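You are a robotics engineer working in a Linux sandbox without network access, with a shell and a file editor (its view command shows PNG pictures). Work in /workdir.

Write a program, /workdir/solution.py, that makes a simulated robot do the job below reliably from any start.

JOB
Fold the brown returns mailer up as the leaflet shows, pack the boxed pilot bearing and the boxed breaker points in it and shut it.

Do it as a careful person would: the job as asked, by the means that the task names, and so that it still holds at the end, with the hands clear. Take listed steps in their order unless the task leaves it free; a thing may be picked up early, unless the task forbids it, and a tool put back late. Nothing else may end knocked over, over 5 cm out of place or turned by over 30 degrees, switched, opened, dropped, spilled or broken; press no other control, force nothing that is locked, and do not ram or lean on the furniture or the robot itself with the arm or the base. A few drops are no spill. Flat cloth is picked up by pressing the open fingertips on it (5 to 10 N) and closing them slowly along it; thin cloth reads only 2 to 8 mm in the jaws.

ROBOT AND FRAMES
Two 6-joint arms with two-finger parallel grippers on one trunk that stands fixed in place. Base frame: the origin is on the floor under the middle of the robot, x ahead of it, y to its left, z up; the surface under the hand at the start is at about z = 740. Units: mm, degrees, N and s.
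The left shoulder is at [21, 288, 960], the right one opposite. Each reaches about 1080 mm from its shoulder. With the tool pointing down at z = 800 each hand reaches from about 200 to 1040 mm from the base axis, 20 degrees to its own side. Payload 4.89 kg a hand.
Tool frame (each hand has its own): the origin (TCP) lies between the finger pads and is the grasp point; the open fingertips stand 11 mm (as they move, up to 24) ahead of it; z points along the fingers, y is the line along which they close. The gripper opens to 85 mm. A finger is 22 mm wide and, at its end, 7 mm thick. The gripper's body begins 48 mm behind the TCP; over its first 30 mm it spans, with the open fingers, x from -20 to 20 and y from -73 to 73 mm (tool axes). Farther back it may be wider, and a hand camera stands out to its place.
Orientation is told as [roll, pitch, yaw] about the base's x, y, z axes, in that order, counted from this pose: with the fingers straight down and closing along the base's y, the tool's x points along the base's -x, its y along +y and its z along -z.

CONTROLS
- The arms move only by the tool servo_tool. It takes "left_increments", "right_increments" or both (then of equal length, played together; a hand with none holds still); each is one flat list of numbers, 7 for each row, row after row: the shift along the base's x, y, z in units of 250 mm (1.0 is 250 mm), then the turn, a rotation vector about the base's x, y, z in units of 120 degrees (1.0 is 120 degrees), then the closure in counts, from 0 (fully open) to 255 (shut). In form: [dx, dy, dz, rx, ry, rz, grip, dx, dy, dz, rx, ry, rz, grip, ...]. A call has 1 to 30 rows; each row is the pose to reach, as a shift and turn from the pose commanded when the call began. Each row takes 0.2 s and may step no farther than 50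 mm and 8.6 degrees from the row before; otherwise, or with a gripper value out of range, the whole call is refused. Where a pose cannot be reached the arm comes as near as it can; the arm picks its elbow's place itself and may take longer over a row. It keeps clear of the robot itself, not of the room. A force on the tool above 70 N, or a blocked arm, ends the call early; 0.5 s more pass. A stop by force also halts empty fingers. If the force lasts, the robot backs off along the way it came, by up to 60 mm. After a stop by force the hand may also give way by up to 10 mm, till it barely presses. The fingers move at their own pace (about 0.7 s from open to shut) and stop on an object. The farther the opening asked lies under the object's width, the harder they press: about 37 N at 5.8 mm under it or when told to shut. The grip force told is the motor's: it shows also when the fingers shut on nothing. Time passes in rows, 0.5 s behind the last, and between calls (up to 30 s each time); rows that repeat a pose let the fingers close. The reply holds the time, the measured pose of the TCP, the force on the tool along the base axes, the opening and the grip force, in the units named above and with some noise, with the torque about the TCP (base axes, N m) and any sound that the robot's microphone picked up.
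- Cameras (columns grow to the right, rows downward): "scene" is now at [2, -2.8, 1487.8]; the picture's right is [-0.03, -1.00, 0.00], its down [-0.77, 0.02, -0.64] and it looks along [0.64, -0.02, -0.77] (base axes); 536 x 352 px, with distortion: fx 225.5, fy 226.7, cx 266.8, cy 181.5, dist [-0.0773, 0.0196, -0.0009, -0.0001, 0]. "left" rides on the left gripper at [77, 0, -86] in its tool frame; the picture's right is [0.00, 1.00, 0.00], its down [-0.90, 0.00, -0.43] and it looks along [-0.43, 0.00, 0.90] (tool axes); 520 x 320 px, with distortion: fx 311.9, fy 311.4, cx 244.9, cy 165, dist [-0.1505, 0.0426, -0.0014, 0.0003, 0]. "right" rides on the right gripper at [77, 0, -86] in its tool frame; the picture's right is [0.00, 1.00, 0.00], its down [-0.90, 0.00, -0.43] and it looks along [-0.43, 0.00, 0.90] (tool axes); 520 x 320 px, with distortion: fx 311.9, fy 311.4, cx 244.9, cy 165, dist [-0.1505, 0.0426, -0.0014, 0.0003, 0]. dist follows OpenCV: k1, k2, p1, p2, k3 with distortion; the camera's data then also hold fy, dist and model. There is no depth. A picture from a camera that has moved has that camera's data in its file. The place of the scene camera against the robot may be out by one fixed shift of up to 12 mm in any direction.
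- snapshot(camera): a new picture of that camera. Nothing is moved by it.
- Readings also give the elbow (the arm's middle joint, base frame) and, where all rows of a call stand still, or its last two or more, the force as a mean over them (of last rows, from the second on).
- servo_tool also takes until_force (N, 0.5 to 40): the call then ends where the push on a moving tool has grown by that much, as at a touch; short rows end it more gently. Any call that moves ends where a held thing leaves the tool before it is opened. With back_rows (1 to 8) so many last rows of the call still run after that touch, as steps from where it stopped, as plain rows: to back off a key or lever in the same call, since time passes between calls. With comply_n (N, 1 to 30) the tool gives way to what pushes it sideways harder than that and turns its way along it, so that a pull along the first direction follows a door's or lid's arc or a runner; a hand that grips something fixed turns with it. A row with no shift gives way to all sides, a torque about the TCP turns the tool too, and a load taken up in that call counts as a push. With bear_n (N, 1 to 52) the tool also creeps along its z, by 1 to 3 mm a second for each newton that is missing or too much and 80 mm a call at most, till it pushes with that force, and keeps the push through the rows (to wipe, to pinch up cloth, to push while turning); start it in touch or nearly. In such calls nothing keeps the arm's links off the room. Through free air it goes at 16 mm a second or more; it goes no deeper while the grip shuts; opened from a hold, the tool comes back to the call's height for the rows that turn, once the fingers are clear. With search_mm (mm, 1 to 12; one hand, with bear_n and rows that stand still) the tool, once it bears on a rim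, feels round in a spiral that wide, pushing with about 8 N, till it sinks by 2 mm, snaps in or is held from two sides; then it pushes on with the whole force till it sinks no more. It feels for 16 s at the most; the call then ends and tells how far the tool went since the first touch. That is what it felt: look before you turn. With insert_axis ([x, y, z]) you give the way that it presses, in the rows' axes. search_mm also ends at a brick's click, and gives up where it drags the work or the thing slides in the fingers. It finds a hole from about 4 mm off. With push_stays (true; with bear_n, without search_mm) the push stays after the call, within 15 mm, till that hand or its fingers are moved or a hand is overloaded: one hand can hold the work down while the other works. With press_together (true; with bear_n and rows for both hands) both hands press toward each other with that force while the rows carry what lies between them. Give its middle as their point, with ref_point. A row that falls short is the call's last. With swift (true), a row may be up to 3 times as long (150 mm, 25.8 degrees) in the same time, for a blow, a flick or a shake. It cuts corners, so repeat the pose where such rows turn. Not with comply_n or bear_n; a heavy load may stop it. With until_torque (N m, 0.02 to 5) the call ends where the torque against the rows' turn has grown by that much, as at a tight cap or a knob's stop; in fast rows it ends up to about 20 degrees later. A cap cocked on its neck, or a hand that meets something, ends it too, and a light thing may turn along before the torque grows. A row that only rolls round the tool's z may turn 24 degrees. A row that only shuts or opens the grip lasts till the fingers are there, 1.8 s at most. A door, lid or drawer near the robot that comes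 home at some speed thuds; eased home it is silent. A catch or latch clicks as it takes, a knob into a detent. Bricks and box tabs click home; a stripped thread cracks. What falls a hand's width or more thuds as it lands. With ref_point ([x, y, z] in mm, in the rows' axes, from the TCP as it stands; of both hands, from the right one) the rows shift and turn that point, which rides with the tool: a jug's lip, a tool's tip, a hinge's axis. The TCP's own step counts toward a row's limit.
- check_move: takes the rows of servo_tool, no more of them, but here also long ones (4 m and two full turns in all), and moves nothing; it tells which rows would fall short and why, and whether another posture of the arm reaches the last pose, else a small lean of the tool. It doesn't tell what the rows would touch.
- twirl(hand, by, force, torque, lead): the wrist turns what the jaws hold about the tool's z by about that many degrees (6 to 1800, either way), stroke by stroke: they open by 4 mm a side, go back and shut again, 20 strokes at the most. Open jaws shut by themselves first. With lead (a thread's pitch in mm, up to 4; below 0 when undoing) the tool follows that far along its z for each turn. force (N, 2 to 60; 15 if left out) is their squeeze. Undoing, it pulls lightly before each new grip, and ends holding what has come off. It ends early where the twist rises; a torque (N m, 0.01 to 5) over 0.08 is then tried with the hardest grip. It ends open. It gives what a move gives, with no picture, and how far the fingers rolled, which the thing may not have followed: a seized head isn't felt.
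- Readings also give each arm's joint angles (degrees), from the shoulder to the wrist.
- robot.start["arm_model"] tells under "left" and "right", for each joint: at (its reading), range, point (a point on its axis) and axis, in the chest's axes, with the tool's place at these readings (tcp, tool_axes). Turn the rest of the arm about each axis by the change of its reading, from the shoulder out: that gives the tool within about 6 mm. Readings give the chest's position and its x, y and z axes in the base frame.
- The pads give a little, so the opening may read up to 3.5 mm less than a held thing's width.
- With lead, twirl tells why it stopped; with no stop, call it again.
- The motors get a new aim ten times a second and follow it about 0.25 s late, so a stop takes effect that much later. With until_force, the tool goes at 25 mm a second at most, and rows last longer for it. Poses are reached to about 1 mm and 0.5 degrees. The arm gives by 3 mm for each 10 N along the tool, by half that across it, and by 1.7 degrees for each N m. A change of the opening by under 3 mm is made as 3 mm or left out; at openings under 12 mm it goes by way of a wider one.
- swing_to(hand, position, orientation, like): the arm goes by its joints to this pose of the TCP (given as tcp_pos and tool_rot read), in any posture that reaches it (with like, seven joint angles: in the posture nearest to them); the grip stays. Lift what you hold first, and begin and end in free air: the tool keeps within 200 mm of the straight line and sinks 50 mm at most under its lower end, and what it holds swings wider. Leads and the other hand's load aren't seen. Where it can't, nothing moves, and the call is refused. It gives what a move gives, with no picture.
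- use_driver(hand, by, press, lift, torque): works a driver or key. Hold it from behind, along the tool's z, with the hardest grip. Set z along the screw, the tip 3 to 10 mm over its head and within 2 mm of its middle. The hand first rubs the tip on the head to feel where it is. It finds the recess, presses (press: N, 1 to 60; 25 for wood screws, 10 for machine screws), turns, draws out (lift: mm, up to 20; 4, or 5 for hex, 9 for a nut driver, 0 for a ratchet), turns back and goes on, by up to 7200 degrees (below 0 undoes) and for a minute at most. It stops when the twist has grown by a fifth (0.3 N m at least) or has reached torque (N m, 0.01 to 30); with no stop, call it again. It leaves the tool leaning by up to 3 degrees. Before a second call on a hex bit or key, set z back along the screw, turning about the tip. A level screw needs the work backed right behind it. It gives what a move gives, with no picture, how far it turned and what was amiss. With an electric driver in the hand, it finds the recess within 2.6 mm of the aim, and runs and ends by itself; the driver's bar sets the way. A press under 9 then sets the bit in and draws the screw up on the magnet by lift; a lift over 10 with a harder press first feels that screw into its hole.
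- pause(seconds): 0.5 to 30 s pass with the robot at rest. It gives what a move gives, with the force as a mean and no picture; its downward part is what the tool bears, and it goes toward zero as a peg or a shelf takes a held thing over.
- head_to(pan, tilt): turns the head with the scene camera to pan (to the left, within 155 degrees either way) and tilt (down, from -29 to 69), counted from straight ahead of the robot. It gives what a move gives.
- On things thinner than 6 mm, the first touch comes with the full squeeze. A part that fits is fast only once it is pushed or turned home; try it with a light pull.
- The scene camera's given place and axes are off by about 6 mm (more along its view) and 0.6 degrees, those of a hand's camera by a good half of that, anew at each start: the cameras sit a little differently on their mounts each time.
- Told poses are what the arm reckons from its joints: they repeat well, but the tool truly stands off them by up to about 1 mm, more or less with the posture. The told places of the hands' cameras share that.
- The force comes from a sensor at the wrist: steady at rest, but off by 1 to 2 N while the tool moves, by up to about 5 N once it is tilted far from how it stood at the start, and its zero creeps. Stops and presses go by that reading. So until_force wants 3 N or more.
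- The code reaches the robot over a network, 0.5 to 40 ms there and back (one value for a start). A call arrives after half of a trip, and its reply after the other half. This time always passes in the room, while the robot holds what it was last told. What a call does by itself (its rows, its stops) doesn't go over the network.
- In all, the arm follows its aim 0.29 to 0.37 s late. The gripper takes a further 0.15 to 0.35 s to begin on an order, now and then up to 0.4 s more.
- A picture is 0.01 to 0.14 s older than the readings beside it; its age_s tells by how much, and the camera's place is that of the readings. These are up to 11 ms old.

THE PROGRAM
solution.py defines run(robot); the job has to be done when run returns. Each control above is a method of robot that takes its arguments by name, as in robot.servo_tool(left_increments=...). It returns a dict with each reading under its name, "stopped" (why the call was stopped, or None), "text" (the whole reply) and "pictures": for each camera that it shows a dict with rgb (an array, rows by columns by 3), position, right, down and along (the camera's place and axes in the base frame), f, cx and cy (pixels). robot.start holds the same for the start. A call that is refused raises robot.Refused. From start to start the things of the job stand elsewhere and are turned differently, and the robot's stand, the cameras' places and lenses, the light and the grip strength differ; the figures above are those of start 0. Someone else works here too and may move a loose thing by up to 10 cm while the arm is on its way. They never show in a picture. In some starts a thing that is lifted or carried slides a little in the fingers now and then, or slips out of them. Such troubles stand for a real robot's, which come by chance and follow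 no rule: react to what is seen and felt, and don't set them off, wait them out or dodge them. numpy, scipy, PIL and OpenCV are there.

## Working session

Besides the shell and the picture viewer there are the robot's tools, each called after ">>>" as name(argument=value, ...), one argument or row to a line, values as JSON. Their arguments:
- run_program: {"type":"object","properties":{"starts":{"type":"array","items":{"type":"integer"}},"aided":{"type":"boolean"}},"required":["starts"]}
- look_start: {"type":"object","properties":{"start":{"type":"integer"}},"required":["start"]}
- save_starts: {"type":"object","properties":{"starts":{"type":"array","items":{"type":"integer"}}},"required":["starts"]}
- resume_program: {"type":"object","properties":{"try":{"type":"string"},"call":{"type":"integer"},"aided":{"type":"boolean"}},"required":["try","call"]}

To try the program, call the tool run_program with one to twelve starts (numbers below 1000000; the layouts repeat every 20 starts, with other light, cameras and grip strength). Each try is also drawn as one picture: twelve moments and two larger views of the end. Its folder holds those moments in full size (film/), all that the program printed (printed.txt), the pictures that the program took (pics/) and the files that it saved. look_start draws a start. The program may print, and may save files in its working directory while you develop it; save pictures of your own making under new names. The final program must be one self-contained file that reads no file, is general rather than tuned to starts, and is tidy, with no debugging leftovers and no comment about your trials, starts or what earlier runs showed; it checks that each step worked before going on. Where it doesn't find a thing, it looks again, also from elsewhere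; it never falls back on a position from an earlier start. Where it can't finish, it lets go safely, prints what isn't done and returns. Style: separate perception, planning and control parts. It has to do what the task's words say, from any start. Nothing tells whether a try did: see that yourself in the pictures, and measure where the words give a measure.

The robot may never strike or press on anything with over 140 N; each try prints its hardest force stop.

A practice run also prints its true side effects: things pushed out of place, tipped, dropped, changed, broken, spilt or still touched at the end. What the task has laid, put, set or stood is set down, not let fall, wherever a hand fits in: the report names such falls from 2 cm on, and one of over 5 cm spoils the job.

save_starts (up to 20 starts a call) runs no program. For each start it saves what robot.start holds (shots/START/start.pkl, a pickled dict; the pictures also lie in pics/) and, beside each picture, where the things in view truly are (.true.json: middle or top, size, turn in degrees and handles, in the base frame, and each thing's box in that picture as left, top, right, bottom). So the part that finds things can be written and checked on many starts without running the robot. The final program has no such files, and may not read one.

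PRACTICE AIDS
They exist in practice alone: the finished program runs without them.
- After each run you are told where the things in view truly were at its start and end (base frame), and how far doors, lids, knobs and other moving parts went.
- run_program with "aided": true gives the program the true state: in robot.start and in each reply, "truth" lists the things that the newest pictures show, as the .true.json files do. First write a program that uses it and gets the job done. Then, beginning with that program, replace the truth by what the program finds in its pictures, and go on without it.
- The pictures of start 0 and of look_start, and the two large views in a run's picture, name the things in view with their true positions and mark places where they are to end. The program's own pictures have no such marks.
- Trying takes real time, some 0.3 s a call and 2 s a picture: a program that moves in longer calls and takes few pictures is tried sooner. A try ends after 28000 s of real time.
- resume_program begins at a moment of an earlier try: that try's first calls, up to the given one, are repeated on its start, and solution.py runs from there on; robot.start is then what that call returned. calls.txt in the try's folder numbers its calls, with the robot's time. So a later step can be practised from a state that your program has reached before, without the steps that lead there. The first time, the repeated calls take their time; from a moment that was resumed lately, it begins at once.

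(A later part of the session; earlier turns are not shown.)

```bash
cd /workdir; sed -n 1,420p solution.py
```

```text
"""Folds the returns mailer, packs the two boxed parts into it and shuts it."""
import re
from dataclasses import dataclass, field, replace
from functools import cached_property
from itertools import product, takewhile

import cv2
import numpy as np
from scipy import ndimage
from scipy.optimize import least_squares
from scipy.spatial import KDTree
from scipy.spatial.transform import Rotation

# ======================================================================================
# Geometry (mm and degrees)
# ======================================================================================


def vec(*values):
    return np.array(values, float)


EX, EY, EZ = vec(1, 0, 0), vec(0, 1, 0), vec(0, 0, 1)
TOOL_DOWN = np.diag([-1.0, 1.0, -1.0])
SIDES = {"left": 1, "right": -1}
OTHER = {"left": "right", "right": "left"}
TABLE = 740.0


def unit(v):
    return v / np.linalg.norm(v)


def sind(angle):
    return np.sin(np.radians(angle))


def cosd(angle):
    return np.cos(np.radians(angle))


def wrap(angle, period=360.0):
    return (angle + period / 2) % period - period / 2


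def turn(axis, angle):
    return Rotation.from_rotvec(unit(np.asarray(axis, float)) * np.radians(angle)).as_matrix()


def ramp(value, start, end):
    """0 up to `start`, 1 from `end` on, linear between."""
    return float(np.clip((value - start) / (end - start), 0.0, 1.0))


def sweep(start, end, step):
    """Values from just after `start` up to `end`, at most `step` apart."""
    count = max(1, int(np.ceil(abs(end - start) / step)))
    return np.linspace(start, end, count + 1)[1:]


@dataclass(frozen=True)
class Frame:
    """A place and a set of axes (the columns of `axes`) in the base frame."""

    origin: np.ndarray
    axes: np.ndarray

    @staticmethod
    def flat(x, y, z, yaw):
        return Frame(vec(x, y, z), turn(EZ, yaw))

    @property
    def yaw(self):
        return float(np.degrees(np.arctan2(self.axes[1, 0], self.axes[0, 0])))

    def at(self, *point):
        return self.origin + self.axes @ vec(*point)

    def place(self, points):
        return self.origin + np.asarray(points, float) @ self.axes.T

    def local(self, points):
        return (np.asarray(points, float) - self.origin) @ self.axes

    def near(self, other, distance, angle, period=360.0):
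        close = np.linalg.norm((self.origin - other.origin)[:2]) < distance
        return close and abs(wrap(self.yaw - other.yaw, period)) < angle

    def child(self, origin, axes):
        return Frame(self.place(origin), self.axes @ axes)


@dataclass(frozen=True)
class Pose:
    """A tool pose with the opening of the jaws."""

    position: np.ndarray
    axes: np.ndarray
    opening: float

    def moved(self, shift):
        return replace(self, position=self.position + shift)

    def backed(self, distance):
        return self.moved(-distance * self.axes[:, 2])

    def opened(self, opening):
        return replace(self, opening=opening)


def tool_axes(pointing, camera_side):
    """Tool axes with the fingers along `pointing` and the camera toward `camera_side`."""
    z = unit(pointing)
    x = unit(camera_side - z * (camera_side @ z))
    return np.column_stack([x, np.cross(z, x), z])


def tip_length(opening):
    """How far the fingertips stand ahead of the TCP: the fingers swing on links."""
    return float(np.sqrt(57.5**2 - (opening / 2 - 5.7) ** 2) - 33.1)


def tip_pose(point, axes, opening, x=0.0, y=0.0):
    """The pose that puts the spot (x, y) of the fingertips' plane at `point`."""
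    return Pose(point - axes @ vec(x, y, tip_length(opening)), axes, opening)


# --------------------------------------------------------------------------------------
# The mailer as a tree of hinged panels.  Mailer frame: origin on the table under the
# middle of the floor, X toward the lid, Y to the left.  Panel frame: origin on its
# crease, x from the crease to the free edge, z out of the face that ends up inside.
# --------------------------------------------------------------------------------------

CARD = 3.0
HALF_DEPTH = 51.5
HALF_WIDTH = 88.3
WALL = 63.0
WALL_HALF = 84.9
WALL_TOP = 6.8
INNER_WALL = 61.5
EAR = 47.2
LID = 99.1
LID_HALF = 77.0
WING = 53.9
TUCK = 57.6


@dataclass(frozen=True)
class Panel:
    parent: str
    hinge: tuple
    heading: float
    outline: np.ndarray


def both_halves(half):
    """The outline whose half at y >= 0 is given, from the crease outward."""
    half = np.array(half, float)
    return np.vstack([half * [1, -1], half[::-1]])


def rounded(centre, radius, start, end, count=5):
    return [(centre[0] + radius * cosd(a), centre[1] + radius * sind(a)) for a in np.linspace(start, end, count)]


def build_panels():
    def flipped(points, sign):
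        points = np.array(points, float) * [1, -sign]
        return points if sign < 0 else points[::-1]

    ear = [(0, 1.8), (41.2, 1.8), (EAR, 7.8), (EAR, 45.2), (23, 59.4), (0, 60.8)]
    wing = [(0, 3.4), (8, 4.4), (17, 7.9), (26, 13.9), (35, 21.7), (44, 32.5), (53, 45), (WING, 74.4), (0, 93.3)]
    notch = rounded((WALL, 0), 10, 90, 170)
    tuck = [(0, 72)] + rounded((TUCK - 20, 52), 20, 90, 0)
    panels = {
        "floor": Panel("", (0, 0), 0, both_halves([(-HALF_DEPTH, HALF_WIDTH), (HALF_DEPTH, HALF_WIDTH)])),
        "front": Panel("floor", (-HALF_DEPTH, 0), 180, both_halves([(0, WALL_HALF), (WALL, WALL_HALF)] + notch)),
        "back": Panel("floor", (HALF_DEPTH, 0), 0, both_halves([(0, WALL_HALF), (WALL, WALL_HALF)])),
        "lid": Panel("back", (WALL, 0), 0, both_halves([(0, LID_HALF), (LID, LID_HALF)])),
        "tuck": Panel("lid", (LID, 0), 0, both_halves(tuck)),
    }
    for side, s in SIDES.items():
        panels[side + " front ear"] = Panel("front", (0, -s * WALL_HALF), -s * 90, flipped(ear, -s))
        panels[side + " back ear"] = Panel("back", (0, s * WALL_HALF), s * 90, flipped(ear, s))
        panels[side + " wing"] = Panel("lid", (0, s * LID_HALF), s * 90, flipped(wing, s))
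        panels[side + " outer"] = Panel("floor", (0, s * HALF_WIDTH), s * 90, both_halves([(0, 52.6), (WALL, 52.6)]))
        panels[side + " top"] = Panel(side + " outer", (WALL, 0), 0, both_halves([(0, 48.4), (WALL_TOP, 48.4)]))
        panels[side + " inner"] = Panel(side + " top", (WALL_TOP, 0), 0, both_halves([(0, 48.4), (INNER_WALL, 45.6)]))
    return panels


PANELS = build_panels()
SLABS = {
    name: np.vstack([np.insert(panel.outline, 2, face * CARD / 2, axis=1) for face in (-1, 1)])
    for name, panel in PANELS.items()
}


@dataclass(frozen=True)
class Mailer:
    """Where the mailer lies and how far each crease is folded."""

    frame: Frame
    angles: dict = field(default_factory=dict)

    def angle(self, name):
        return self.angles.get(name, 0.0)

    def folded(self, changes):
        return Mailer(self.frame, {**self.angles, **changes})

    def placed(self, x, y, yaw):
        return Mailer(Frame.flat(x, y, TABLE, yaw), self.angles)

    def outside(self, point):
        """How far a point lies beyond the walls, seen from above; below 0 within them."""
        return float((np.abs(self.frame.local(point)[:2]) - (HALF_DEPTH, HALF_WIDTH)).max())

    def panel(self, name):
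        part = PANELS[name]
        if not part.parent:
            return self.frame.child(vec(0, 0, CARD / 2), np.eye(3))
        c, s = cosd(part.heading), sind(part.heading)
        ca, sa = cosd(self.angle(name)), sind(self.angle(name))
        axes = np.array([[c * ca, -s, -c * sa], [s * ca, c, -s * sa], [sa, 0.0, ca]])
        return self.panel(part.parent).child(vec(*part.hinge, 0), axes)


def bends(name, angles):
    """Shapes of the mailer that differ in one crease."""
    return [{name: angle} for angle in angles]


def side_shape(side, outer, top, inner):
    return {side + " outer": outer, side + " top": top, side + " inner": inner}


def side_shapes(side):
    """The shapes that a side flap may have: rolled into a double wall, or sprung open."""
    curls = ((0, 0), (25, 0), (53, 30), (53, 55))
    sprung = [side_shape(side, outer, *curl) for outer in (0, 25, 50) for curl in curls]
    return [side_shape(side, 90, 90, 90), *sprung]


def rest_angle(folded_to):
    """Where a crease comes to rest after it has been folded so far."""
    return max(0.0, 0.6 * (folded_to - 15.0))


# --------------------------------------------------------------------------------------
# The parts and the table
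# --------------------------------------------------------------------------------------


@dataclass(frozen=True)
class Part:
    """A boxed part: its colour and its sizes (length, width, height) on each face."""

    name: str
    colour: str
    stances: tuple


BEARING = Part("boxed pilot bearing", "blue", ((52, 52, 19), (52, 19, 52)))
POINTS = Part("boxed breaker points", "yellow", ((56, 36, 18), (56, 18, 36), (36, 18, 56)))
PARTS = (BEARING, POINTS)


@dataclass(frozen=True)
class Box:
    """A block about the origin of `frame`."""

    frame: Frame
    size: tuple

    @property
    def corners(self):
        return self.frame.place(np.array(list(product((-0.5, 0.5), repeat=3))) * self.size)


CELL = 5.0
GRID = np.stack(np.meshgrid(np.arange(250, 1150, CELL), np.arange(-650, 651, CELL), TABLE, indexing="ij"), -1)[:, :, 0]


def grid_cell(points):
    return np.clip(np.rint((points - GRID[0, 0])[..., :2] / CELL).astype(int), 0, np.array(GRID.shape[:2]) - 1)


@dataclass(frozen=True)
class Table:
    """The table's front edge, where the leaflet begins, and each grid cell's distance from all that is not table."""

    front: float
    back: float
    room: np.ndarray


# ======================================================================================
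# Perception: colours, outlines and the camera mounts
# ======================================================================================

CAMERAS = ("scene", "left", "right")
MOUNT_SPREAD = {"scene": vec(8, 8, 10, 0.6, 0.6, 0.6), "left": vec(3, 3, 4, 0.4, 0.4, 0.4)}
MOUNT_SPREAD["right"] = MOUNT_SPREAD["left"]
GLARE, CLIPPED = 197, 245


def sample(image, pixels, blank=0):
    """The image's values at the given (column, row) places, `blank` outside it."""
    column, row = np.moveaxis(np.rint(np.clip(pixels, -9, 9999)).astype(int), -1, 0)
    inside = (row >= 0) & (row < image.shape[0]) & (column >= 0) & (column < image.shape[1])
    return np.where(inside, image[row * inside, column * inside], blank)


class Picture:
    """A picture with its pixels sorted by colour.  `kind` is +1 on card, -1 on the table and 0 elsewhere."""

    def __init__(self, camera, data, mounts):
        self.camera, self.mounts = camera, mounts
        axes = np.column_stack([data["right"], data["down"], data["along"]]).astype(float)
        self.told = Frame(vec(*data["position"]), axes)
        self.focal, self.centre, self.lens = vec(data["f"], data["fy"]), vec(data["cx"], data["cy"]), vec(*data["dist"])
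        self.rgb = np.asarray(data["rgb"], np.float32)
        self.smooth = cv2.GaussianBlur(self.rgb, (0, 0), 0.8)
        logs = np.log(self.smooth + 4.0)
        self.tint = logs[..., ::2] - logs[..., 1:2]

    def tint_at(self, points):
        """The usual tint of those of the points that are in view."""
        pixels = self.project(points)
        return vec(*[np.nanmedian(sample(self.tint[..., share], pixels, np.nan)) for share in (0, 1)])

    def sort(self, table_tint):
        """Sort the pixels by how their red and blue shares differ from those of the table."""
        level = self.smooth[..., 0]
        for _ in range(2):
            near = (np.abs(self.tint - table_tint) < 0.1).all(-1) & (level < GLARE)
            if near.mean() > 0.03:
                table_tint = np.median(self.tint[near], axis=0)
        red, blue = np.moveaxis(self.tint - table_tint, -1, 0)
        plain = (blue > -0.36) & (blue < 0.15)
        card = (plain & (red > 0.16) & (level > 48)) | ((red > 0.1) & (level > GLARE)) | (level > CLIPPED)
        table = plain & ~card & (np.abs(red) < 0.18) & (self.smooth[..., 1] > 14)
        self.kind = card.astype(np.int8) - table.astype(np.int8)
        self.colours = {"yellow": (level > 30) & (blue < -0.36), "blue": (self.smooth[..., 2] > 30) & (blue > 0.4)}
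        if self.camera in SIDES:
            # Glare bleaches blue to the colour of the arms' joint caps, which the hands' cameras face away from.
            self.colours["blue"] |= (self.smooth[..., 2] > CLIPPED) & (blue - red > 0.3)
        self.yellowish = blue < np.minimum(-0.08, 0.03 - red)
        self.hidden = np.zeros(level.shape, bool)
        return self

    def hide_fingers(self, tool):
        """Blank out the fingers of the hand that carries the camera."""
        inner, tip = tool.opening / 2 - 2, tip_length(tool.opening) + 3
        corners = [(x, y, tip) for x in (-14, 14) for y in (inner, inner + 14)]
        corners += [(x, y, -45) for x in (-20, 20) for y in (inner, inner + 36)]
        for side in (-1, 1):
            self.hidden |= self.cover([Frame(tool.position, tool.axes).place(np.array(corners) * [1, side, 1])])
        self.kind[self.hidden] = 0

    def keep_to(self, table):
        """Trust the colour of card only in front of the table top: the floor and the leaflet look much the same."""
        x, y, _ = np.moveaxis(self.on_level(np.dstack(np.indices(self.kind.shape)[::-1]), TABLE), -1, 0)
        self.kind[(self.kind > 0) & ((x < table.front + 10) | (x > table.back) | (np.abs(y) > 560))] = 0

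    def cover(self, solids):
        """The pixels that these convex solids, each given by its corners, cover."""
        mask = np.zeros(self.kind.shape, np.uint8)
        for corners in solids:
            pixels = np.clip(self.project(corners), -3000, 3000)
            cv2.fillConvexPoly(mask, cv2.convexHull((pixels * 8).astype(np.int32)), 1, shift=3)
        return mask > 0

    @property
    def frame(self):
        mount = self.mounts[self.camera]
        return self.told.child(mount[:3], Rotation.from_rotvec(mount[3:], degrees=True).as_matrix())

    def project(self, points):
        local = self.frame.local(points)
        flat = local[..., :2] / np.maximum(local[..., 2:], 15.0)
        x, y = np.moveaxis(flat, -1, 0)
        k1, k2, p1, p2, k3 = self.lens
        r2 = np.minimum(x * x + y * y, 4.0)
        skew = np.stack([2 * p1 * x * y + p2 * (r2 + 2 * x * x), p1 * (r2 + 2 * y * y) + 2 * p2 * x * y], -1)
        return (flat * (1 + r2 * (k1 + r2 * (k2 + r2 * k3)))[..., None] + skew) * self.focal + self.centre

    def on_level(self, pixels, height):
        """The points at this height that are seen at `pixels`."""
        lens = np.array([[self.focal[0], 0, self.centre[0]], [0, self.focal[1], self.centre[1]], [0, 0, 1]])
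        flat = cv2.undistortPoints(np.reshape(pixels, (-1, 1, 2)).astype(float), lens, self.lens)[:, 0]
        rays = np.insert(flat, 2, 1.0, axis=1) @ self.frame.axes.T
        points = self.frame.origin + rays * (height - self.frame.origin[2]) / np.minimum(rays[:, 2:], -0.01)
        return points.reshape(*np.shape(pixels)[:-1], 3)

    @cached_property
    def edges(self):
        """Where card meets table, to a fraction of a pixel, with the normals that point to the table."""
        card = (self.kind > 0).astype(np.uint8)
        soft = cv2.GaussianBlur(card.astype(np.float32), (0, 0), 1.3)
        rows, columns = np.nonzero(card > cv2.erode(card, cv2.getStructuringElement(cv2.MORPH_CROSS, (3, 3))))
        normals = -np.column_stack([cv2.Sobel(soft, -1, *order)[rows, columns] for order in ((1, 0), (0, 1))])
        normals /= np.maximum(np.linalg.norm(normals, axis=1, keepdims=True), 1e-6)
        points = np.column_stack([columns, rows]) + 0.5 * normals
        clean = np.ones(len(points), bool)
        for distance in (2.5, 3.5):
            clean &= sample(self.kind, points - distance * normals) > 0
            clean &= sample(self.kind, points + distance * normals) < 0
        points, normals = points[clean], normals[clean]
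        steps = np.linspace(-3, 3, 13)
        columns, rows = np.moveaxis(points[:, None] + steps[:, None] * normals[:, None], -1, 0)
        profile = np.stack([ndimage.map_coordinates(self.rgb[..., c], [rows, columns], order=1) for c in range(3)], -1)
        contrast = profile[:, :1] - profile[:, -1:]
        share = ((profile - profile[:, -1:]) * contrast).sum(-1) / np.maximum((contrast**2).sum(-1), 1.0)
        shift = 0.5 * (np.clip(share, 0, 1).sum(1) - 0.5) - 3.0
        return points + shift[:, None] * normals, normals


# --------------------------------------------------------------------------------------
```

>>> run_program(
  starts=[288,289,290,291,292,293,294,295,296,297,298,299],
)

```text
start 288: the program ran to its end; ended at 483 s after 290 calls; force stops 0; side effects: none; picture: runs/102_start288/film.png
truly, at the start (base frame, mm): brown returns mailer middle [616.0, -164.0, 741.0], turned -121.0 degrees; boxed pilot bearing middle [681.0, 229.0, 749.0], turned 14.0 degrees; brown returns mailer inside top [619.0, -166.0, 743.0], turned -121.0 degrees; boxed breaker points middle [638.0, -425.0, 749.0], turned 63.0 degrees; brown returns mailer left inner wall middle [712.0, -1.0, 741.0], turned to -0.0 degrees (shut 90.0, open 0.0); brown returns mailer left front ear middle [600.0, -29.0, 741.0], turned to -0.0 degrees (shut 90.0, open 0.0); brown returns mailer left wall top middle [695.0, -30.0, 741.0], turned to -0.0 degrees (shut 90.0, open 0.0); brown returns mailer left outer wall middle [677.0, -60.0, 741.0], turned to -0.0 degrees (shut 90.0, open 0.0); brown returns mailer right inner wall middle [520.0, -326.0, 741.0], turned to -0.0 degrees (shut 90.0, open 0.0); brown returns mailer right wall top middle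 [537.0, -297.0, 741.0], turned to -0.0 degrees (shut 90.0, open 0.0); brown returns mailer right back ear middle [631.0, -298.0, 741.0], turned to 0.0 degrees (shut 90.0, open 0.0); brown returns mailer right lid wing middle [706.0, -333.0, 741.0], turned to 0.0 degrees (shut 90.0, open 0.0); brown returns mailer right outer wall middle [555.0, -267.0, 741.0], turned to -0.0 degrees (shut 90.0, open 0.0); brown returns mailer left back ear middle [741.0, -113.0, 741.0], turned to 0.0 degrees (shut 90.0, open 0.0); brown returns mailer front wall middle [545.0, -121.0, 741.0], turned to 0.0 degrees (shut 90.0, open 0.0); brown returns mailer right front ear middle [491.0, -215.0, 741.0], turned to -0.0 degrees (shut 90.0, open 0.0)
truly, at the end (base frame, mm): brown returns mailer left wall top middle [576.0, 88.0, 804.0], turned to 91.2 degrees (shut 90.0, open 0.0); brown returns mailer right wall top middle [571.0, -83.0, 804.0], turned to 91.5 degrees (shut 90.0, open 0.0); brown returns mailer left lid wing middle [577.0, 79.0, 779.0], turned to 90.4 degrees (shut 90.0, open 0.0); brown returns mailer right lid wing middle [573.0, -74.0, 779.0], turned to 89.7 degrees (shut 90.0, open 0.0); brown returns mailer left outer wall middle [576.0, 91.0, 773.0], turned to 89.6 degrees (shut 90.0, open 0.0); brown returns mailer right outer wall middle [571.0, -86.0, 773.0], turned to 89.6 degrees (shut 90.0, open 0.0); brown returns mailer left inner wall middle [575.0, 84.0, 774.0], turned to 88.1 degrees (shut 90.0, open 0.0); brown returns mailer right inner wall middle [571.0, -79.0, 774.0], turned to 87.8 degrees (shut 90.0, open 0.0); brown returns mailer lid middle [574.0, 3.0, 802.0], turned to 91.5 degrees (shut 90.0, open 0.0); brown returns mailer back wall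 middle [624.0, 1.0, 773.0], turned to 91.1 degrees (shut 90.0, open 0.0); brown returns mailer front wall middle [522.0, 4.0, 773.0], turned to 89.2 degrees (shut 90.0, open 0.0); mailer leaflet middle [1016.0, -25.0, 873.0], turned -78.0 degrees
truly, parts that move: brown returns mailer left inner wall turns from 90 (shut) to 0 (open) degrees: -0 at the start, -0 to 109.5 on the way, 88.1 at the end; brown returns mailer left front ear turns from 90 (shut) to 0 (open) degrees: -0 at the start, -0 to 171.8 on the way, 89.4 at the end; brown returns mailer left wall top turns from 90 (shut) to 0 (open) degrees: -0 at the start, -0 to 98.1 on the way, 91.2 at the end; brown returns mailer left outer wall turns from 90 (shut) to 0 (open) degrees: -0 at the start, -0 to 90.4 on the way, 89.6 at the end; brown returns mailer right inner wall turns from 90 (shut) to 0 (open) degrees: -0 at the start, -0 to 109.8 on the way, 87.8 at the end; brown returns mailer right wall top turns from 90 (shut) to 0 (open) degrees: -0 at the start, -0 to 98.4 on the way, 91.5 at the end; brown returns mailer right back ear turns from 90 (shut) to 0 (open) degrees: 0 at the start, -61.3 to 162.8 on the way, 89.4 at the end; brown returns mailer right lid wing turns from 90 (shut) to 0 (open) degrees: 0 at the start, 0 to 168.4 on the way, 89.7 at the end
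The mailer is folded, packed and shut.

start 289: the program ran to its end; ended at 461 s after 276 calls; force stops 0; side effects: none; picture: runs/102_start289/film.png
truly, at the start (base frame, mm): brown returns mailer middle [626.0, 7.0, 741.0], turned -147.0 degrees; boxed pilot bearing middle [691.0, 300.0, 749.0], turned 33.0 degrees; brown returns mailer inside top [628.0, 4.0, 743.0], turned -147.0 degrees; boxed breaker points middle [707.0, -319.0, 749.0], turned -25.0 degrees; brown returns mailer left front ear middle [672.0, 134.0, 741.0], turned to -0.0 degrees (shut 90.0, open 0.0); brown returns mailer right lid wing middle [631.0, -185.0, 741.0], turned to 0.0 degrees (shut 90.0, open 0.0); brown returns mailer left inner wall middle [784.0, 110.0, 741.0], turned to -0.0 degrees (shut 90.0, open 0.0); brown returns mailer tuck flap middle [757.0, -196.0, 741.0], turned to -0.0 degrees (shut 90.0, open 0.0); brown returns mailer left wall top middle [756.0, 92.0, 741.0], turned to -0.0 degrees (shut 90.0, open 0.0); brown returns mailer left outer wall middle [726.0, 73.0, 741.0], turned to -0.0 degrees (shut 90.0, open 0.0); brown returns mailer lid middle [715.0, -131.0, 741.0], turned to -0.0 degrees (shut 90.0, open 0.0); brown returns mailer front wall middle [581.0, 77.0, 741.0], turned to 0.0 degrees (shut 90.0, open 0.0); brown returns mailer right back ear middle [580.0, -120.0, 741.0], turned to 0.0 degrees (shut 90.0, open 0.0); brown returns mailer back wall middle [671.0, -62.0, 741.0], turned to -0.0 degrees (shut 90.0, open 0.0); brown returns mailer left lid wing middle [799.0, -76.0, 741.0], turned to 0.0 degrees (shut 90.0, open 0.0); brown returns mailer left back ear middle [760.0, -3.0, 741.0], turned to 0.0 degrees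 (shut 90.0, open 0.0)
truly, at the end (base frame, mm): brown returns mailer left wall top middle [572.0, 93.0, 804.0], turned to 90.6 degrees (shut 90.0, open 0.0); brown returns mailer right wall top middle [571.0, -77.0, 804.0], turned to 91.7 degrees (shut 90.0, open 0.0); brown returns mailer left lid wing middle [574.0, 85.0, 779.0], turned to 90.3 degrees (shut 90.0, open 0.0); brown returns mailer right lid wing middle [573.0, -69.0, 779.0], turned to 89.8 degrees (shut 90.0, open 0.0); brown returns mailer left outer wall middle [572.0, 96.0, 773.0], turned to 89.6 degrees (shut 90.0, open 0.0); brown returns mailer left inner wall middle [572.0, 89.0, 774.0], turned to 88.7 degrees (shut 90.0, open 0.0); brown returns mailer right outer wall middle [571.0, -81.0, 773.0], turned to 89.6 degrees (shut 90.0, open 0.0); brown returns mailer right inner wall middle [572.0, -74.0, 774.0], turned to 87.6 degrees (shut 90.0, open 0.0); brown returns mailer lid middle [572.0, 8.0, 802.0], turned to 91.5 degrees (shut 90.0, open 0.0); brown returns mailer back wall middle [623.0, 8.0, 773.0], turned to 91.1 degrees (shut 90.0, open 0.0); brown returns mailer front wall middle [520.0, 8.0, 773.0], turned to 89.2 degrees (shut 90.0, open 0.0); mailer leaflet middle [1058.0, 149.0, 873.0], turned -85.0 degrees
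truly, parts that move: brown returns mailer left front ear turns from 90 (shut) to 0 (open) degrees: -0 at the start, -0 to 171.4 on the way, 89.4 at the end; brown returns mailer right lid wing turns from 90 (shut) to 0 (open) degrees: 0 at the start, 0 to 168.4 on the way, 89.8 at the end; brown returns mailer left inner wall turns from 90 (shut) to 0 (open) degrees: -0 at the start, -0 to 110 on the way, 88.7 at the end; brown returns mailer tuck flap turns from 90 (shut) to 0 (open) degrees: -0 at the start, -0.3 to 115.1 on the way, 88.1 at the end; brown returns mailer left wall top turns from 90 (shut) to 0 (open) degrees: -0 at the start, -0 to 98.1 on the way, 90.6 at the end; brown returns mailer left outer wall turns from 90 (shut) to 0 (open) degrees: -0 at the start, -0 to 90.4 on the way, 89.6 at the end; brown returns mailer lid turns from 90 (shut) to 0 (open) degrees: -0 at the start, -30.2 to 91.5 on the way, 91.5 at the end; brown returns mailer front wall turns from 90 (shut) to 0 (open) degrees: 0 at the start, 0 to 89.9 on the way, 89.2 at the end
The mailer is folded, packed and shut.

start 290: the program ran to its end; ended at 479 s after 286 calls; force stops 0; side effects: none; picture: runs/102_start290/film.png
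truly, at the start (base frame, mm): brown returns mailer middle [687.0, -89.0, 741.0], turned -141.0 degrees; boxed pilot bearing middle [778.0, 253.0, 749.0], turned 79.0 degrees; brown returns mailer inside top [689.0, -92.0, 743.0], turned -141.0 degrees; boxed breaker points middle [728.0, -390.0, 749.0], turned 15.0 degrees; brown returns mailer right lid wing middle [713.0, -280.0, 741.0], turned to 0.0 degrees (shut 90.0, open 0.0); brown returns mailer right back ear middle [655.0, -220.0, 741.0], turned to 0.0 degrees (shut 90.0, open 0.0); brown returns mailer right inner wall middle [540.0, -208.0, 741.0], turned to -0.0 degrees (shut 90.0, open 0.0); brown returns mailer right wall top middle [567.0, -187.0, 741.0], turned to -0.0 degrees (shut 90.0, open 0.0); brown returns mailer right outer wall middle [594.0, -165.0, 741.0], turned to -0.0 degrees (shut 90.0, open 0.0); brown returns mailer lid middle [790.0, -217.0, 741.0], turned to -0.0 degrees (shut 90.0, open 0.0); brown returns mailer tuck flap middle [839.0, -277.0, 741.0], turned to -0.0 degrees (shut 90.0, open 0.0); brown returns mailer left front ear middle [719.0, 42.0, 741.0], turned to -0.0 degrees (shut 90.0, open 0.0); brown returns mailer back wall middle [739.0, -154.0, 741.0], turned to -0.0 degrees (shut 90.0, open 0.0); brown returns mailer front wall middle [634.0, -25.0, 741.0], turned to 0.0 degrees (shut 90.0, open 0.0); brown returns mailer right front ear middle [552.0, -94.0, 741.0], turned to -0.0 degrees (shut 90.0, open 0.0)
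truly, at the end (base frame, mm): brown returns mailer right wall top middle [598.0, -85.0, 804.0], turned to 92.0 degrees (shut 90.0, open 0.0); brown returns mailer left wall top middle [606.0, 85.0, 804.0], turned to 92.0 degrees (shut 90.0, open 0.0); brown returns mailer right lid wing middle [600.0, -77.0, 779.0], turned to 90.1 degrees (shut 90.0, open 0.0); brown returns mailer left lid wing middle [607.0, 75.0, 779.0], turned to 93.2 degrees (shut 90.0, open 0.0); brown returns mailer right outer wall middle [598.0, -89.0, 773.0], turned to 89.6 degrees (shut 90.0, open 0.0); brown returns mailer left outer wall middle [606.0, 88.0, 773.0], turned to 89.6 degrees (shut 90.0, open 0.0); brown returns mailer right inner wall middle [598.0, -81.0, 774.0], turned to 87.4 degrees (shut 90.0, open 0.0); brown returns mailer left inner wall middle [606.0, 81.0, 774.0], turned to 87.3 degrees (shut 90.0, open 0.0); brown returns mailer lid middle [602.0, 0.0, 802.0], turned to 91.5 degrees (shut 90.0, open 0.0); brown returns mailer back wall middle [653.0, -3.0, 773.0], turned to 91.1 degrees (shut 90.0, open 0.0); brown returns mailer front wall middle [550.0, 2.0, 773.0], turned to 89.3 degrees (shut 90.0, open 0.0)
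truly, parts that move: brown returns mailer right lid wing turns from 90 (shut) to 0 (open) degrees: 0 at the start, 0 to 168.6 on the way, 90.1 at the end; brown returns mailer right back ear turns from 90 (shut) to 0 (open) degrees: 0 at the start, -63.3 to 162.3 on the way, 89.5 at the end; brown returns mailer right inner wall turns from 90 (shut) to 0 (open) degrees: -0 at the start, -0.2 to 110 on the way, 87.4 at the end; brown returns mailer right wall top turns from 90 (shut) to 0 (open) degrees: -0 at the start, -0 to 98.1 on the way, 92 at the end; brown returns mailer right outer wall turns from 90 (shut) to 0 (open) degrees: -0 at the start, -0 to 90.4 on the way, 89.6 at the end; brown returns mailer lid turns from 90 (shut) to 0 (open) degrees: -0 at the start, -33.2 to 91.5 on the way, 91.5 at the end; brown returns mailer tuck flap turns from 90 (shut) to 0 (open) degrees: -0 at the start, -0 to 118 on the way, 88.1 at the end; brown returns mailer left front ear turns from 90 (shut) to 0 (open) degrees: -0 at the start, -0 to 168.5 on the way, 89.4 at the end
The mailer is folded, packed and shut.

start 291: the program ran to its end; ended at 522 s after 311 calls; force stops 0; side effects: none; picture: runs/102_start291/film.png
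truly, at the start (base frame, mm): brown returns mailer middle [680.0, 132.0, 741.0], turned -51.0 degrees; boxed pilot bearing middle [717.0, 385.0, 749.0], turned 145.0 degrees; brown returns mailer inside top [683.0, 135.0, 743.0], turned -51.0 degrees; boxed breaker points middle [696.0, -237.0, 749.0], turned 108.0 degrees; brown returns mailer left inner wall middle [561.0, 279.0, 741.0], turned to -0.0 degrees (shut 90.0, open 0.0); brown returns mailer left wall top middle [583.0, 253.0, 741.0], turned to -0.0 degrees (shut 90.0, open 0.0); brown returns mailer left outer wall middle [605.0, 226.0, 741.0], turned to -0.0 degrees (shut 90.0, open 0.0); brown returns mailer left front ear middle [549.0, 165.0, 741.0], turned to -0.0 degrees (shut 90.0, open 0.0); brown returns mailer left back ear middle [676.0, 267.0, 741.0], turned to 0.0 degrees (shut 90.0, open 0.0); brown returns mailer front wall middle [616.0, 80.0, 741.0], turned to 0.0 degrees (shut 90.0, open 0.0); brown returns mailer left lid wing middle [745.0, 314.0, 741.0], turned to 0.0 degrees (shut 90.0, open 0.0); brown returns mailer right front ear middle [684.0, -2.0, 741.0], turned to -0.0 degrees (shut 90.0, open 0.0); brown returns mailer back wall middle [745.0, 185.0, 741.0], turned to -0.0 degrees (shut 90.0, open 0.0); brown returns mailer lid middle [808.0, 236.0, 741.0], turned to -0.0 degrees (shut 90.0, open 0.0); brown returns mailer right outer wall middle [756.0, 39.0, 741.0], turned to -0.0 degrees (shut 90.0, open 0.0); brown returns mailer right wall top middle [778.0, 12.0, 741.0], turned to -0.0 degrees (shut 90.0, open 0.0)
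truly, at the end (base frame, mm): brown returns mailer left wall top middle [578.0, 88.0, 804.0], turned to 92.5 degrees (shut 90.0, open 0.0); brown returns mailer right wall top middle [574.0, -82.0, 804.0], turned to 91.9 degrees (shut 90.0, open 0.0); brown returns mailer left lid wing middle [579.0, 80.0, 779.0], turned to 90.4 degrees (shut 90.0, open 0.0); brown returns mailer right lid wing middle [576.0, -74.0, 779.0], turned to 90.0 degrees (shut 90.0, open 0.0); brown returns mailer left outer wall middle [578.0, 92.0, 773.0], turned to 89.6 degrees (shut 90.0, open 0.0); brown returns mailer right outer wall middle [574.0, -85.0, 773.0], turned to 89.6 degrees (shut 90.0, open 0.0); brown returns mailer left inner wall middle [578.0, 85.0, 774.0], turned to 86.9 degrees (shut 90.0, open 0.0); brown returns mailer right inner wall middle [574.0, -78.0, 774.0], turned to 87.5 degrees (shut 90.0, open 0.0); brown returns mailer lid middle [576.0, 3.0, 802.0], turned to 91.5 degrees (shut 90.0, open 0.0); brown returns mailer back wall middle [627.0, 2.0, 773.0], turned to 91.1 degrees (shut 90.0, open 0.0); brown returns mailer front wall middle [524.0, 4.0, 773.0], turned to 89.2 degrees (shut 90.0, open 0.0)
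truly, parts that move: brown returns mailer left inner wall turns from 90 (shut) to 0 (open) degrees: -0 at the start, -0 to 109.3 on the way, 86.9 at the end; brown returns mailer left wall top turns from 90 (shut) to 0 (open) degrees: -0 at the start, -0 to 98.1 on the way, 92.5 at the end; brown returns mailer left outer wall turns from 90 (shut) to 0 (open) degrees: -0 at the start, -0 to 90.4 on the way, 89.6 at the end; brown returns mailer left front ear turns from 90 (shut) to 0 (open) degrees: -0 at the start, -0 to 169.2 on the way, 89.4 at the end; brown returns mailer left back ear turns from 90 (shut) to 0 (open) degrees: 0 at the start, -56.2 to 161.9 on the way, 89.5 at the end; brown returns mailer front wall turns from 90 (shut) to 0 (open) degrees: 0 at the start, 0 to 89.9 on the way, 89.2 at the end; brown returns mailer left lid wing turns from 90 (shut) to 0 (open) degrees: 0 at the start, 0 to 169.1 on the way, 90.4 at the end; brown returns mailer right front ear turns from 90 (shut) to 0 (open) degrees: -0 at the start, -0 to 169.6 on the way, 89.4 at the end
The mailer is folded, packed and shut.

start 292: the program ran to its end; ended at 463 s after 277 calls; force stops 0; side effects: none; picture: runs/102_start292/film.png
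truly, at the start (base frame, mm): brown returns mailer middle [690.0, -28.0, 741.0], turned -60.0 degrees; boxed pilot bearing middle [730.0, 228.0, 749.0], turned 158.0 degrees; brown returns mailer inside top [693.0, -26.0, 743.0], turned -60.0 degrees; boxed breaker points middle [724.0, -306.0, 749.0], turned 77.0 degrees; brown returns mailer left inner wall middle [595.0, 135.0, 741.0], turned to -0.0 degrees (shut 90.0, open 0.0); brown returns mailer left wall top middle [612.0, 106.0, 741.0], turned to -0.0 degrees (shut 90.0, open 0.0); brown returns mailer left outer wall middle [630.0, 75.0, 741.0], turned to -0.0 degrees (shut 90.0, open 0.0); brown returns mailer left front ear middle [565.0, 24.0, 741.0], turned to -0.0 degrees (shut 90.0, open 0.0); brown returns mailer right front ear middle [673.0, -162.0, 741.0], turned to -0.0 degrees (shut 90.0, open 0.0); brown returns mailer right inner wall middle [784.0, -192.0, 741.0], turned to -0.0 degrees (shut 90.0, open 0.0); brown returns mailer left back ear middle [706.0, 105.0, 741.0], turned to 0.0 degrees (shut 90.0, open 0.0); brown returns mailer right wall top middle [767.0, -163.0, 741.0], turned to -0.0 degrees (shut 90.0, open 0.0); brown returns mailer right outer wall middle [750.0, -132.0, 741.0], turned to -0.0 degrees (shut 90.0, open 0.0); brown returns mailer left lid wing middle [782.0, 140.0, 741.0], turned to 0.0 degrees (shut 90.0, open 0.0); brown returns mailer front wall middle [618.0, -70.0, 741.0], turned to 0.0 degrees (shut 90.0, open 0.0); brown returns mailer right back ear middle [814.0, -81.0, 741.0], turned to 0.0 degrees (shut 90.0, open 0.0)
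truly, at the end (base frame, mm): brown returns mailer left wall top middle [571.0, 87.0, 804.0], turned to 92.3 degrees (shut 90.0, open 0.0); brown returns mailer right wall top middle [574.0, -83.0, 804.0], turned to 92.4 degrees (shut 90.0, open 0.0); brown returns mailer left lid wing middle [573.0, 79.0, 779.0], turned to 89.5 degrees (shut 90.0, open 0.0); brown returns mailer right lid wing middle [576.0, -76.0, 779.0], turned to 89.2 degrees (shut 90.0, open 0.0); brown returns mailer left outer wall middle [571.0, 90.0, 773.0], turned to 89.6 degrees (shut 90.0, open 0.0); brown returns mailer right outer wall middle [574.0, -87.0, 773.0], turned to 89.6 degrees (shut 90.0, open 0.0); brown returns mailer left inner wall middle [571.0, 83.0, 774.0], turned to 87.1 degrees (shut 90.0, open 0.0); brown returns mailer right inner wall middle [574.0, -80.0, 774.0], turned to 86.9 degrees (shut 90.0, open 0.0); brown returns mailer lid middle [573.0, 2.0, 802.0], turned to 91.5 degrees (shut 90.0, open 0.0); brown returns mailer back wall middle [624.0, 3.0, 773.0], turned to 91.1 degrees (shut 90.0, open 0.0); brown returns mailer front wall middle [521.0, 1.0, 773.0], turned to 89.3 degrees (shut 90.0, open 0.0)
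truly, parts that move: brown returns mailer left inner wall turns from 90 (shut) to 0 (open) degrees: -0 at the start, -0 to 109 on the way, 87.1 at the end; brown returns mailer left wall top turns from 90 (shut) to 0 (open) degrees: -0 at the start, -0 to 98.2 on the way, 92.3 at the end; brown returns mailer left outer wall turns from 90 (shut) to 0 (open) degrees: -0 at the start, -0 to 90.4 on the way, 89.6 at the end; brown returns mailer left front ear turns from 90 (shut) to 0 (open) degrees: -0 at the start, -0 to 169.3 on the way, 89.4 at the end; brown returns mailer right front ear turns from 90 (shut) to 0 (open) degrees: -0 at the start, -0 to 171.1 on the way, 89.4 at the end; brown returns mailer right inner wall turns from 90 (shut) to 0 (open) degrees: -0 at the start, -0.1 to 108.7 on the way, 86.9 at the end; brown returns mailer left back ear turns from 90 (shut) to 0 (open) degrees: 0 at the start, -51.4 to 162.6 on the way, 89.4 at the end; brown returns mailer right wall top turns from 90 (shut) to 0 (open) degrees: -0 at the start, -0 to 98.6 on the way, 92.4 at the end
The mailer is folded, packed and shut.

start 293: the program ran to its end; ended at 566 s after 369 calls; force stops 0; side effects: none; picture: runs/102_start293/film.png
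truly, at the start (base frame, mm): brown returns mailer middle [524.0, -52.0, 741.0], turned -113.0 degrees; boxed pilot bearing middle [629.0, 281.0, 749.0], turned 53.0 degrees; brown returns mailer inside top [528.0, -54.0, 743.0], turned -113.0 degrees; boxed breaker points middle [570.0, -309.0, 749.0], turned -2.0 degrees; brown returns mailer right lid wing middle [637.0, -208.0, 741.0], turned to 0.0 degrees (shut 90.0, open 0.0); brown returns mailer right back ear middle [558.0, -183.0, 741.0], turned to 0.0 degrees (shut 90.0, open 0.0); brown returns mailer left inner wall middle [597.0, 122.0, 741.0], turned to -0.0 degrees (shut 90.0, open 0.0); brown returns mailer left wall top middle [584.0, 90.0, 741.0], turned to -0.0 degrees (shut 90.0, open 0.0); brown returns mailer left front ear middle [490.0, 78.0, 741.0], turned to -0.0 degrees (shut 90.0, open 0.0); brown returns mailer left outer wall middle [570.0, 58.0, 741.0], turned to -0.0 degrees (shut 90.0, open 0.0); brown returns mailer right inner wall middle [451.0, -226.0, 741.0], turned to -0.0 degrees (shut 90.0, open 0.0); brown returns mailer right wall top middle [464.0, -195.0, 741.0], turned to -0.0 degrees (shut 90.0, open 0.0); brown returns mailer tuck flap middle [747.0, -146.0, 741.0], turned to -0.0 degrees (shut 90.0, open 0.0); brown returns mailer lid middle [676.0, -116.0, 741.0], turned to -0.0 degrees (shut 90.0, open 0.0); brown returns mailer right outer wall middle [477.0, -163.0, 741.0], turned to -0.0 degrees (shut 90.0, open 0.0); brown returns mailer left back ear middle [641.0, 15.0, 741.0], turned to 0.0 degrees (shut 90.0, open 0.0)
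truly, at the end (base frame, mm): brown returns mailer left wall top middle [566.0, 93.0, 804.0], turned to 92.2 degrees (shut 90.0, open 0.0); brown returns mailer right wall top middle [572.0, -77.0, 804.0], turned to 92.0 degrees (shut 90.0, open 0.0); brown returns mailer left lid wing middle [568.0, 85.0, 779.0], turned to 89.8 degrees (shut 90.0, open 0.0); brown returns mailer right lid wing middle [573.0, -69.0, 779.0], turned to 89.6 degrees (shut 90.0, open 0.0); brown returns mailer left outer wall middle [566.0, 97.0, 773.0], turned to 89.6 degrees (shut 90.0, open 0.0); brown returns mailer right outer wall middle [572.0, -80.0, 773.0], turned to 89.6 degrees (shut 90.0, open 0.0); brown returns mailer left inner wall middle [567.0, 89.0, 774.0], turned to 87.1 degrees (shut 90.0, open 0.0); brown returns mailer right inner wall middle [572.0, -73.0, 774.0], turned to 87.4 degrees (shut 90.0, open 0.0); brown returns mailer lid middle [569.0, 8.0, 802.0], turned to 91.5 degrees (shut 90.0, open 0.0); brown returns mailer back wall middle [620.0, 10.0, 773.0], turned to 91.1 degrees (shut 90.0, open 0.0); brown returns mailer front wall middle [517.0, 6.0, 773.0], turned to 89.2 degrees (shut 90.0, open 0.0); mailer leaflet middle [966.0, -1.0, 873.0], turned -101.0 degrees
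truly, parts that move: brown returns mailer right lid wing turns from 90 (shut) to 0 (open) degrees: 0 at the start, 0 to 168 on the way, 89.6 at the end; brown returns mailer right back ear turns from 90 (shut) to 0 (open) degrees: 0 at the start, -48.1 to 163.9 on the way, 89.4 at the end; brown returns mailer left inner wall turns from 90 (shut) to 0 (open) degrees: -0 at the start, -0.1 to 108.6 on the way, 87.1 at the end; brown returns mailer left wall top turns from 90 (shut) to 0 (open) degrees: -0 at the start, -0 to 98.2 on the way, 92.2 at the end; brown returns mailer left front ear turns from 90 (shut) to 0 (open) degrees: -0 at the start, -0 to 172 on the way, 89.4 at the end; brown returns mailer left outer wall turns from 90 (shut) to 0 (open) degrees: -0 at the start, -0 to 90.4 on the way, 89.6 at the end; brown returns mailer right inner wall turns from 90 (shut) to 0 (open) degrees: -0 at the start, -0.4 to 108.7 on the way, 87.4 at the end; brown returns mailer right wall top turns from 90 (shut) to 0 (open) degrees: -0 at the start, -0.1 to 98.4 on the way, 92 at the end
Could not pack the boxed pilot bearing: the part slipped out
Could not pack the boxed breaker points: the part slipped out
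The mailer is folded, packed and shut.

start 294: the program ran to its end; ended at 512 s after 305 calls; force stops 0; side effects: none; picture: runs/102_start294/film.png
truly, at the start (base frame, mm): brown returns mailer middle [492.0, 24.0, 741.0], turned -108.0 degrees; boxed pilot bearing middle [566.0, 336.0, 749.0], turned 123.0 degrees; brown returns mailer inside top [496.0, 23.0, 743.0], turned -108.0 degrees; boxed breaker points middle [625.0, -239.0, 749.0], turned -26.0 degrees; brown returns mailer left inner wall middle [551.0, 204.0, 741.0], turned to -0.0 degrees (shut 90.0, open 0.0); brown returns mailer left wall top middle [540.0, 171.0, 741.0], turned to -0.0 degrees (shut 90.0, open 0.0); brown returns mailer left outer wall middle [529.0, 138.0, 741.0], turned to -0.0 degrees (shut 90.0, open 0.0); brown returns mailer left back ear middle [603.0, 101.0, 741.0], turned to 0.0 degrees (shut 90.0, open 0.0); brown returns mailer left front ear middle [448.0, 152.0, 741.0], turned to -0.0 degrees (shut 90.0, open 0.0); brown returns mailer right lid wing middle [616.0, -122.0, 741.0], turned to 0.0 degrees (shut 90.0, open 0.0); brown returns mailer right back ear middle [536.0, -103.0, 741.0], turned to 0.0 degrees (shut 90.0, open 0.0); brown returns mailer left lid wing middle [679.0, 68.0, 741.0], turned to 0.0 degrees (shut 90.0, open 0.0); brown returns mailer tuck flap middle [722.0, -51.0, 741.0], turned to -0.0 degrees (shut 90.0, open 0.0); brown returns mailer lid middle [648.0, -27.0, 741.0], turned to -0.0 degrees (shut 90.0, open 0.0); brown returns mailer right inner wall middle [433.0, -155.0, 741.0], turned to -0.0 degrees (shut 90.0, open 0.0); brown returns mailer right wall top middle [443.0, -123.0, 741.0], turned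 to -0.0 degrees (shut 90.0, open 0.0)
truly, at the end (base frame, mm): brown returns mailer left wall top middle [568.0, 88.0, 804.0], turned to 91.6 degrees (shut 90.0, open 0.0); brown returns mailer right wall top middle [574.0, -82.0, 804.0], turned to 92.5 degrees (shut 90.0, open 0.0); brown returns mailer left lid wing middle [570.0, 80.0, 779.0], turned to 90.2 degrees (shut 90.0, open 0.0); brown returns mailer right lid wing middle [576.0, -74.0, 779.0], turned to 89.1 degrees (shut 90.0, open 0.0); brown returns mailer left outer wall middle [568.0, 92.0, 773.0], turned to 89.6 degrees (shut 90.0, open 0.0); brown returns mailer right outer wall middle [574.0, -85.0, 773.0], turned to 89.6 degrees (shut 90.0, open 0.0); brown returns mailer left inner wall middle [569.0, 85.0, 774.0], turned to 87.8 degrees (shut 90.0, open 0.0); brown returns mailer right inner wall middle [574.0, -78.0, 774.0], turned to 86.8 degrees (shut 90.0, open 0.0); brown returns mailer lid middle [572.0, 3.0, 802.0], turned to 91.5 degrees (shut 90.0, open 0.0); brown returns mailer back wall middle [622.0, 5.0, 773.0], turned to 91.1 degrees (shut 90.0, open 0.0); brown returns mailer front wall middle [520.0, 1.0, 773.0], turned to 89.2 degrees (shut 90.0, open 0.0); mailer leaflet middle [959.0, 88.0, 873.0], turned -78.0 degrees
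truly, parts that move: brown returns mailer left inner wall turns from 90 (shut) to 0 (open) degrees: -0 at the start, -0 to 109.5 on the way, 87.8 at the end; brown returns mailer left wall top turns from 90 (shut) to 0 (open) degrees: -0 at the start, -0 to 98.1 on the way, 91.6 at the end; brown returns mailer left outer wall turns from 90 (shut) to 0 (open) degrees: -0 at the start, -0 to 90.4 on the way, 89.6 at the end; brown returns mailer left back ear turns from 90 (shut) to 0 (open) degrees: 0 at the start, -55.1 to 160.1 on the way, 89.5 at the end; brown returns mailer left front ear turns from 90 (shut) to 0 (open) degrees: -0 at the start, -0 to 172 on the way, 89.4 at the end; brown returns mailer right lid wing turns from 90 (shut) to 0 (open) degrees: 0 at the start, 0 to 165.6 on the way, 89.1 at the end; brown returns mailer right back ear turns from 90 (shut) to 0 (open) degrees: 0 at the start, -60.3 to 163 on the way, 89.5 at the end; brown returns mailer left lid wing turns from 90 (shut) to 0 (open) degrees: 0 at the start, 0 to 168.5 on the way, 90.2 at the end
Could not make room: the part slipped out
The mailer is folded, packed and shut.

start 295: the program ran to its end; ended at 435 s after 265 calls; force stops 0; side effects: none; picture: runs/102_start295/film.png
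truly, at the start (base frame, mm): brown returns mailer middle [577.0, -28.0, 741.0], turned -81.0 degrees; boxed pilot bearing middle [700.0, 332.0, 749.0], turned 51.0 degrees; brown returns mailer inside top [581.0, -28.0, 743.0], turned -81.0 degrees; boxed breaker points middle [668.0, -335.0, 749.0], turned 153.0 degrees; brown returns mailer left inner wall middle [546.0, 158.0, 741.0], turned to -0.0 degrees (shut 90.0, open 0.0); brown returns mailer left wall top middle [551.0, 124.0, 741.0], turned to -0.0 degrees (shut 90.0, open 0.0); brown returns mailer left outer wall middle [557.0, 90.0, 741.0], turned to -0.0 degrees (shut 90.0, open 0.0); brown returns mailer left front ear middle [479.0, 64.0, 741.0], turned to -0.0 degrees (shut 90.0, open 0.0); brown returns mailer left back ear middle [640.0, 91.0, 741.0], turned to 0.0 degrees (shut 90.0, open 0.0); brown returns mailer right inner wall middle [608.0, -215.0, 741.0], turned to -0.0 degrees (shut 90.0, open 0.0); brown returns mailer left lid wing middle [722.0, 97.0, 741.0], turned to 0.0 degrees (shut 90.0, open 0.0); brown returns mailer right wall top middle [602.0, -181.0, 741.0], turned to -0.0 degrees (shut 90.0, open 0.0); brown returns mailer front wall middle [495.0, -42.0, 741.0], turned to 0.0 degrees (shut 90.0, open 0.0); brown returns mailer back wall middle [659.0, -15.0, 741.0], turned to -0.0 degrees (shut 90.0, open 0.0); brown returns mailer right outer wall middle [596.0, -147.0, 741.0], turned to -0.0 degrees (shut 90.0, open 0.0); brown returns mailer right back ear middle [675.0, -121.0, 741.0], turned to 0.0 degrees (shut 90.0, open 0.0)
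truly, at the end (base frame, mm): brown returns mailer left wall top middle [574.0, 89.0, 804.0], turned to 92.3 degrees (shut 90.0, open 0.0); brown returns mailer right wall top middle [569.0, -82.0, 804.0], turned to 91.8 degrees (shut 90.0, open 0.0); brown returns mailer left lid wing middle [575.0, 80.0, 779.0], turned to 90.3 degrees (shut 90.0, open 0.0); brown returns mailer right lid wing middle [571.0, -74.0, 779.0], turned to 89.1 degrees (shut 90.0, open 0.0); brown returns mailer left outer wall middle [574.0, 92.0, 773.0], turned to 89.6 degrees (shut 90.0, open 0.0); brown returns mailer left inner wall middle [574.0, 85.0, 774.0], turned to 87.1 degrees (shut 90.0, open 0.0); brown returns mailer right outer wall middle [569.0, -85.0, 773.0], turned to 89.6 degrees (shut 90.0, open 0.0); brown returns mailer right inner wall middle [569.0, -78.0, 774.0], turned to 87.6 degrees (shut 90.0, open 0.0); brown returns mailer lid middle [572.0, 4.0, 802.0], turned to 91.5 degrees (shut 90.0, open 0.0); brown returns mailer back wall middle [622.0, 2.0, 773.0], turned to 91.1 degrees (shut 90.0, open 0.0); brown returns mailer front wall middle [520.0, 5.0, 773.0], turned to 89.2 degrees (shut 90.0, open 0.0)
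truly, parts that move: brown returns mailer left inner wall turns from 90 (shut) to 0 (open) degrees: -0 at the start, -0 to 109.3 on the way, 87.1 at the end; brown returns mailer left wall top turns from 90 (shut) to 0 (open) degrees: -0 at the start, -0 to 98.1 on the way, 92.3 at the end; brown returns mailer left outer wall turns from 90 (shut) to 0 (open) degrees: -0 at the start, -0 to 90.4 on the way, 89.6 at the end; brown returns mailer left front ear turns from 90 (shut) to 0 (open) degrees: -0 at the start, -0 to 167.6 on the way, 89.4 at the end; brown returns mailer left back ear turns from 90 (shut) to 0 (open) degrees: 0 at the start, -48.7 to 162.1 on the way, 89.4 at the end; brown returns mailer right inner wall turns from 90 (shut) to 0 (open) degrees: -0 at the start, -0 to 108.8 on the way, 87.6 at the end; brown returns mailer left lid wing turns from 90 (shut) to 0 (open) degrees: 0 at the start, 0 to 169.4 on the way, 90.3 at the end; brown returns mailer right wall top turns from 90 (shut) to 0 (open) degrees: -0 at the start, -0 to 98.2 on the way, 91.8 at the end
The mailer is folded, packed and shut.

start 296: the program ran to its end; ended at 465 s after 277 calls; force stops 0; side effects: none; picture: runs/102_start296/film.png
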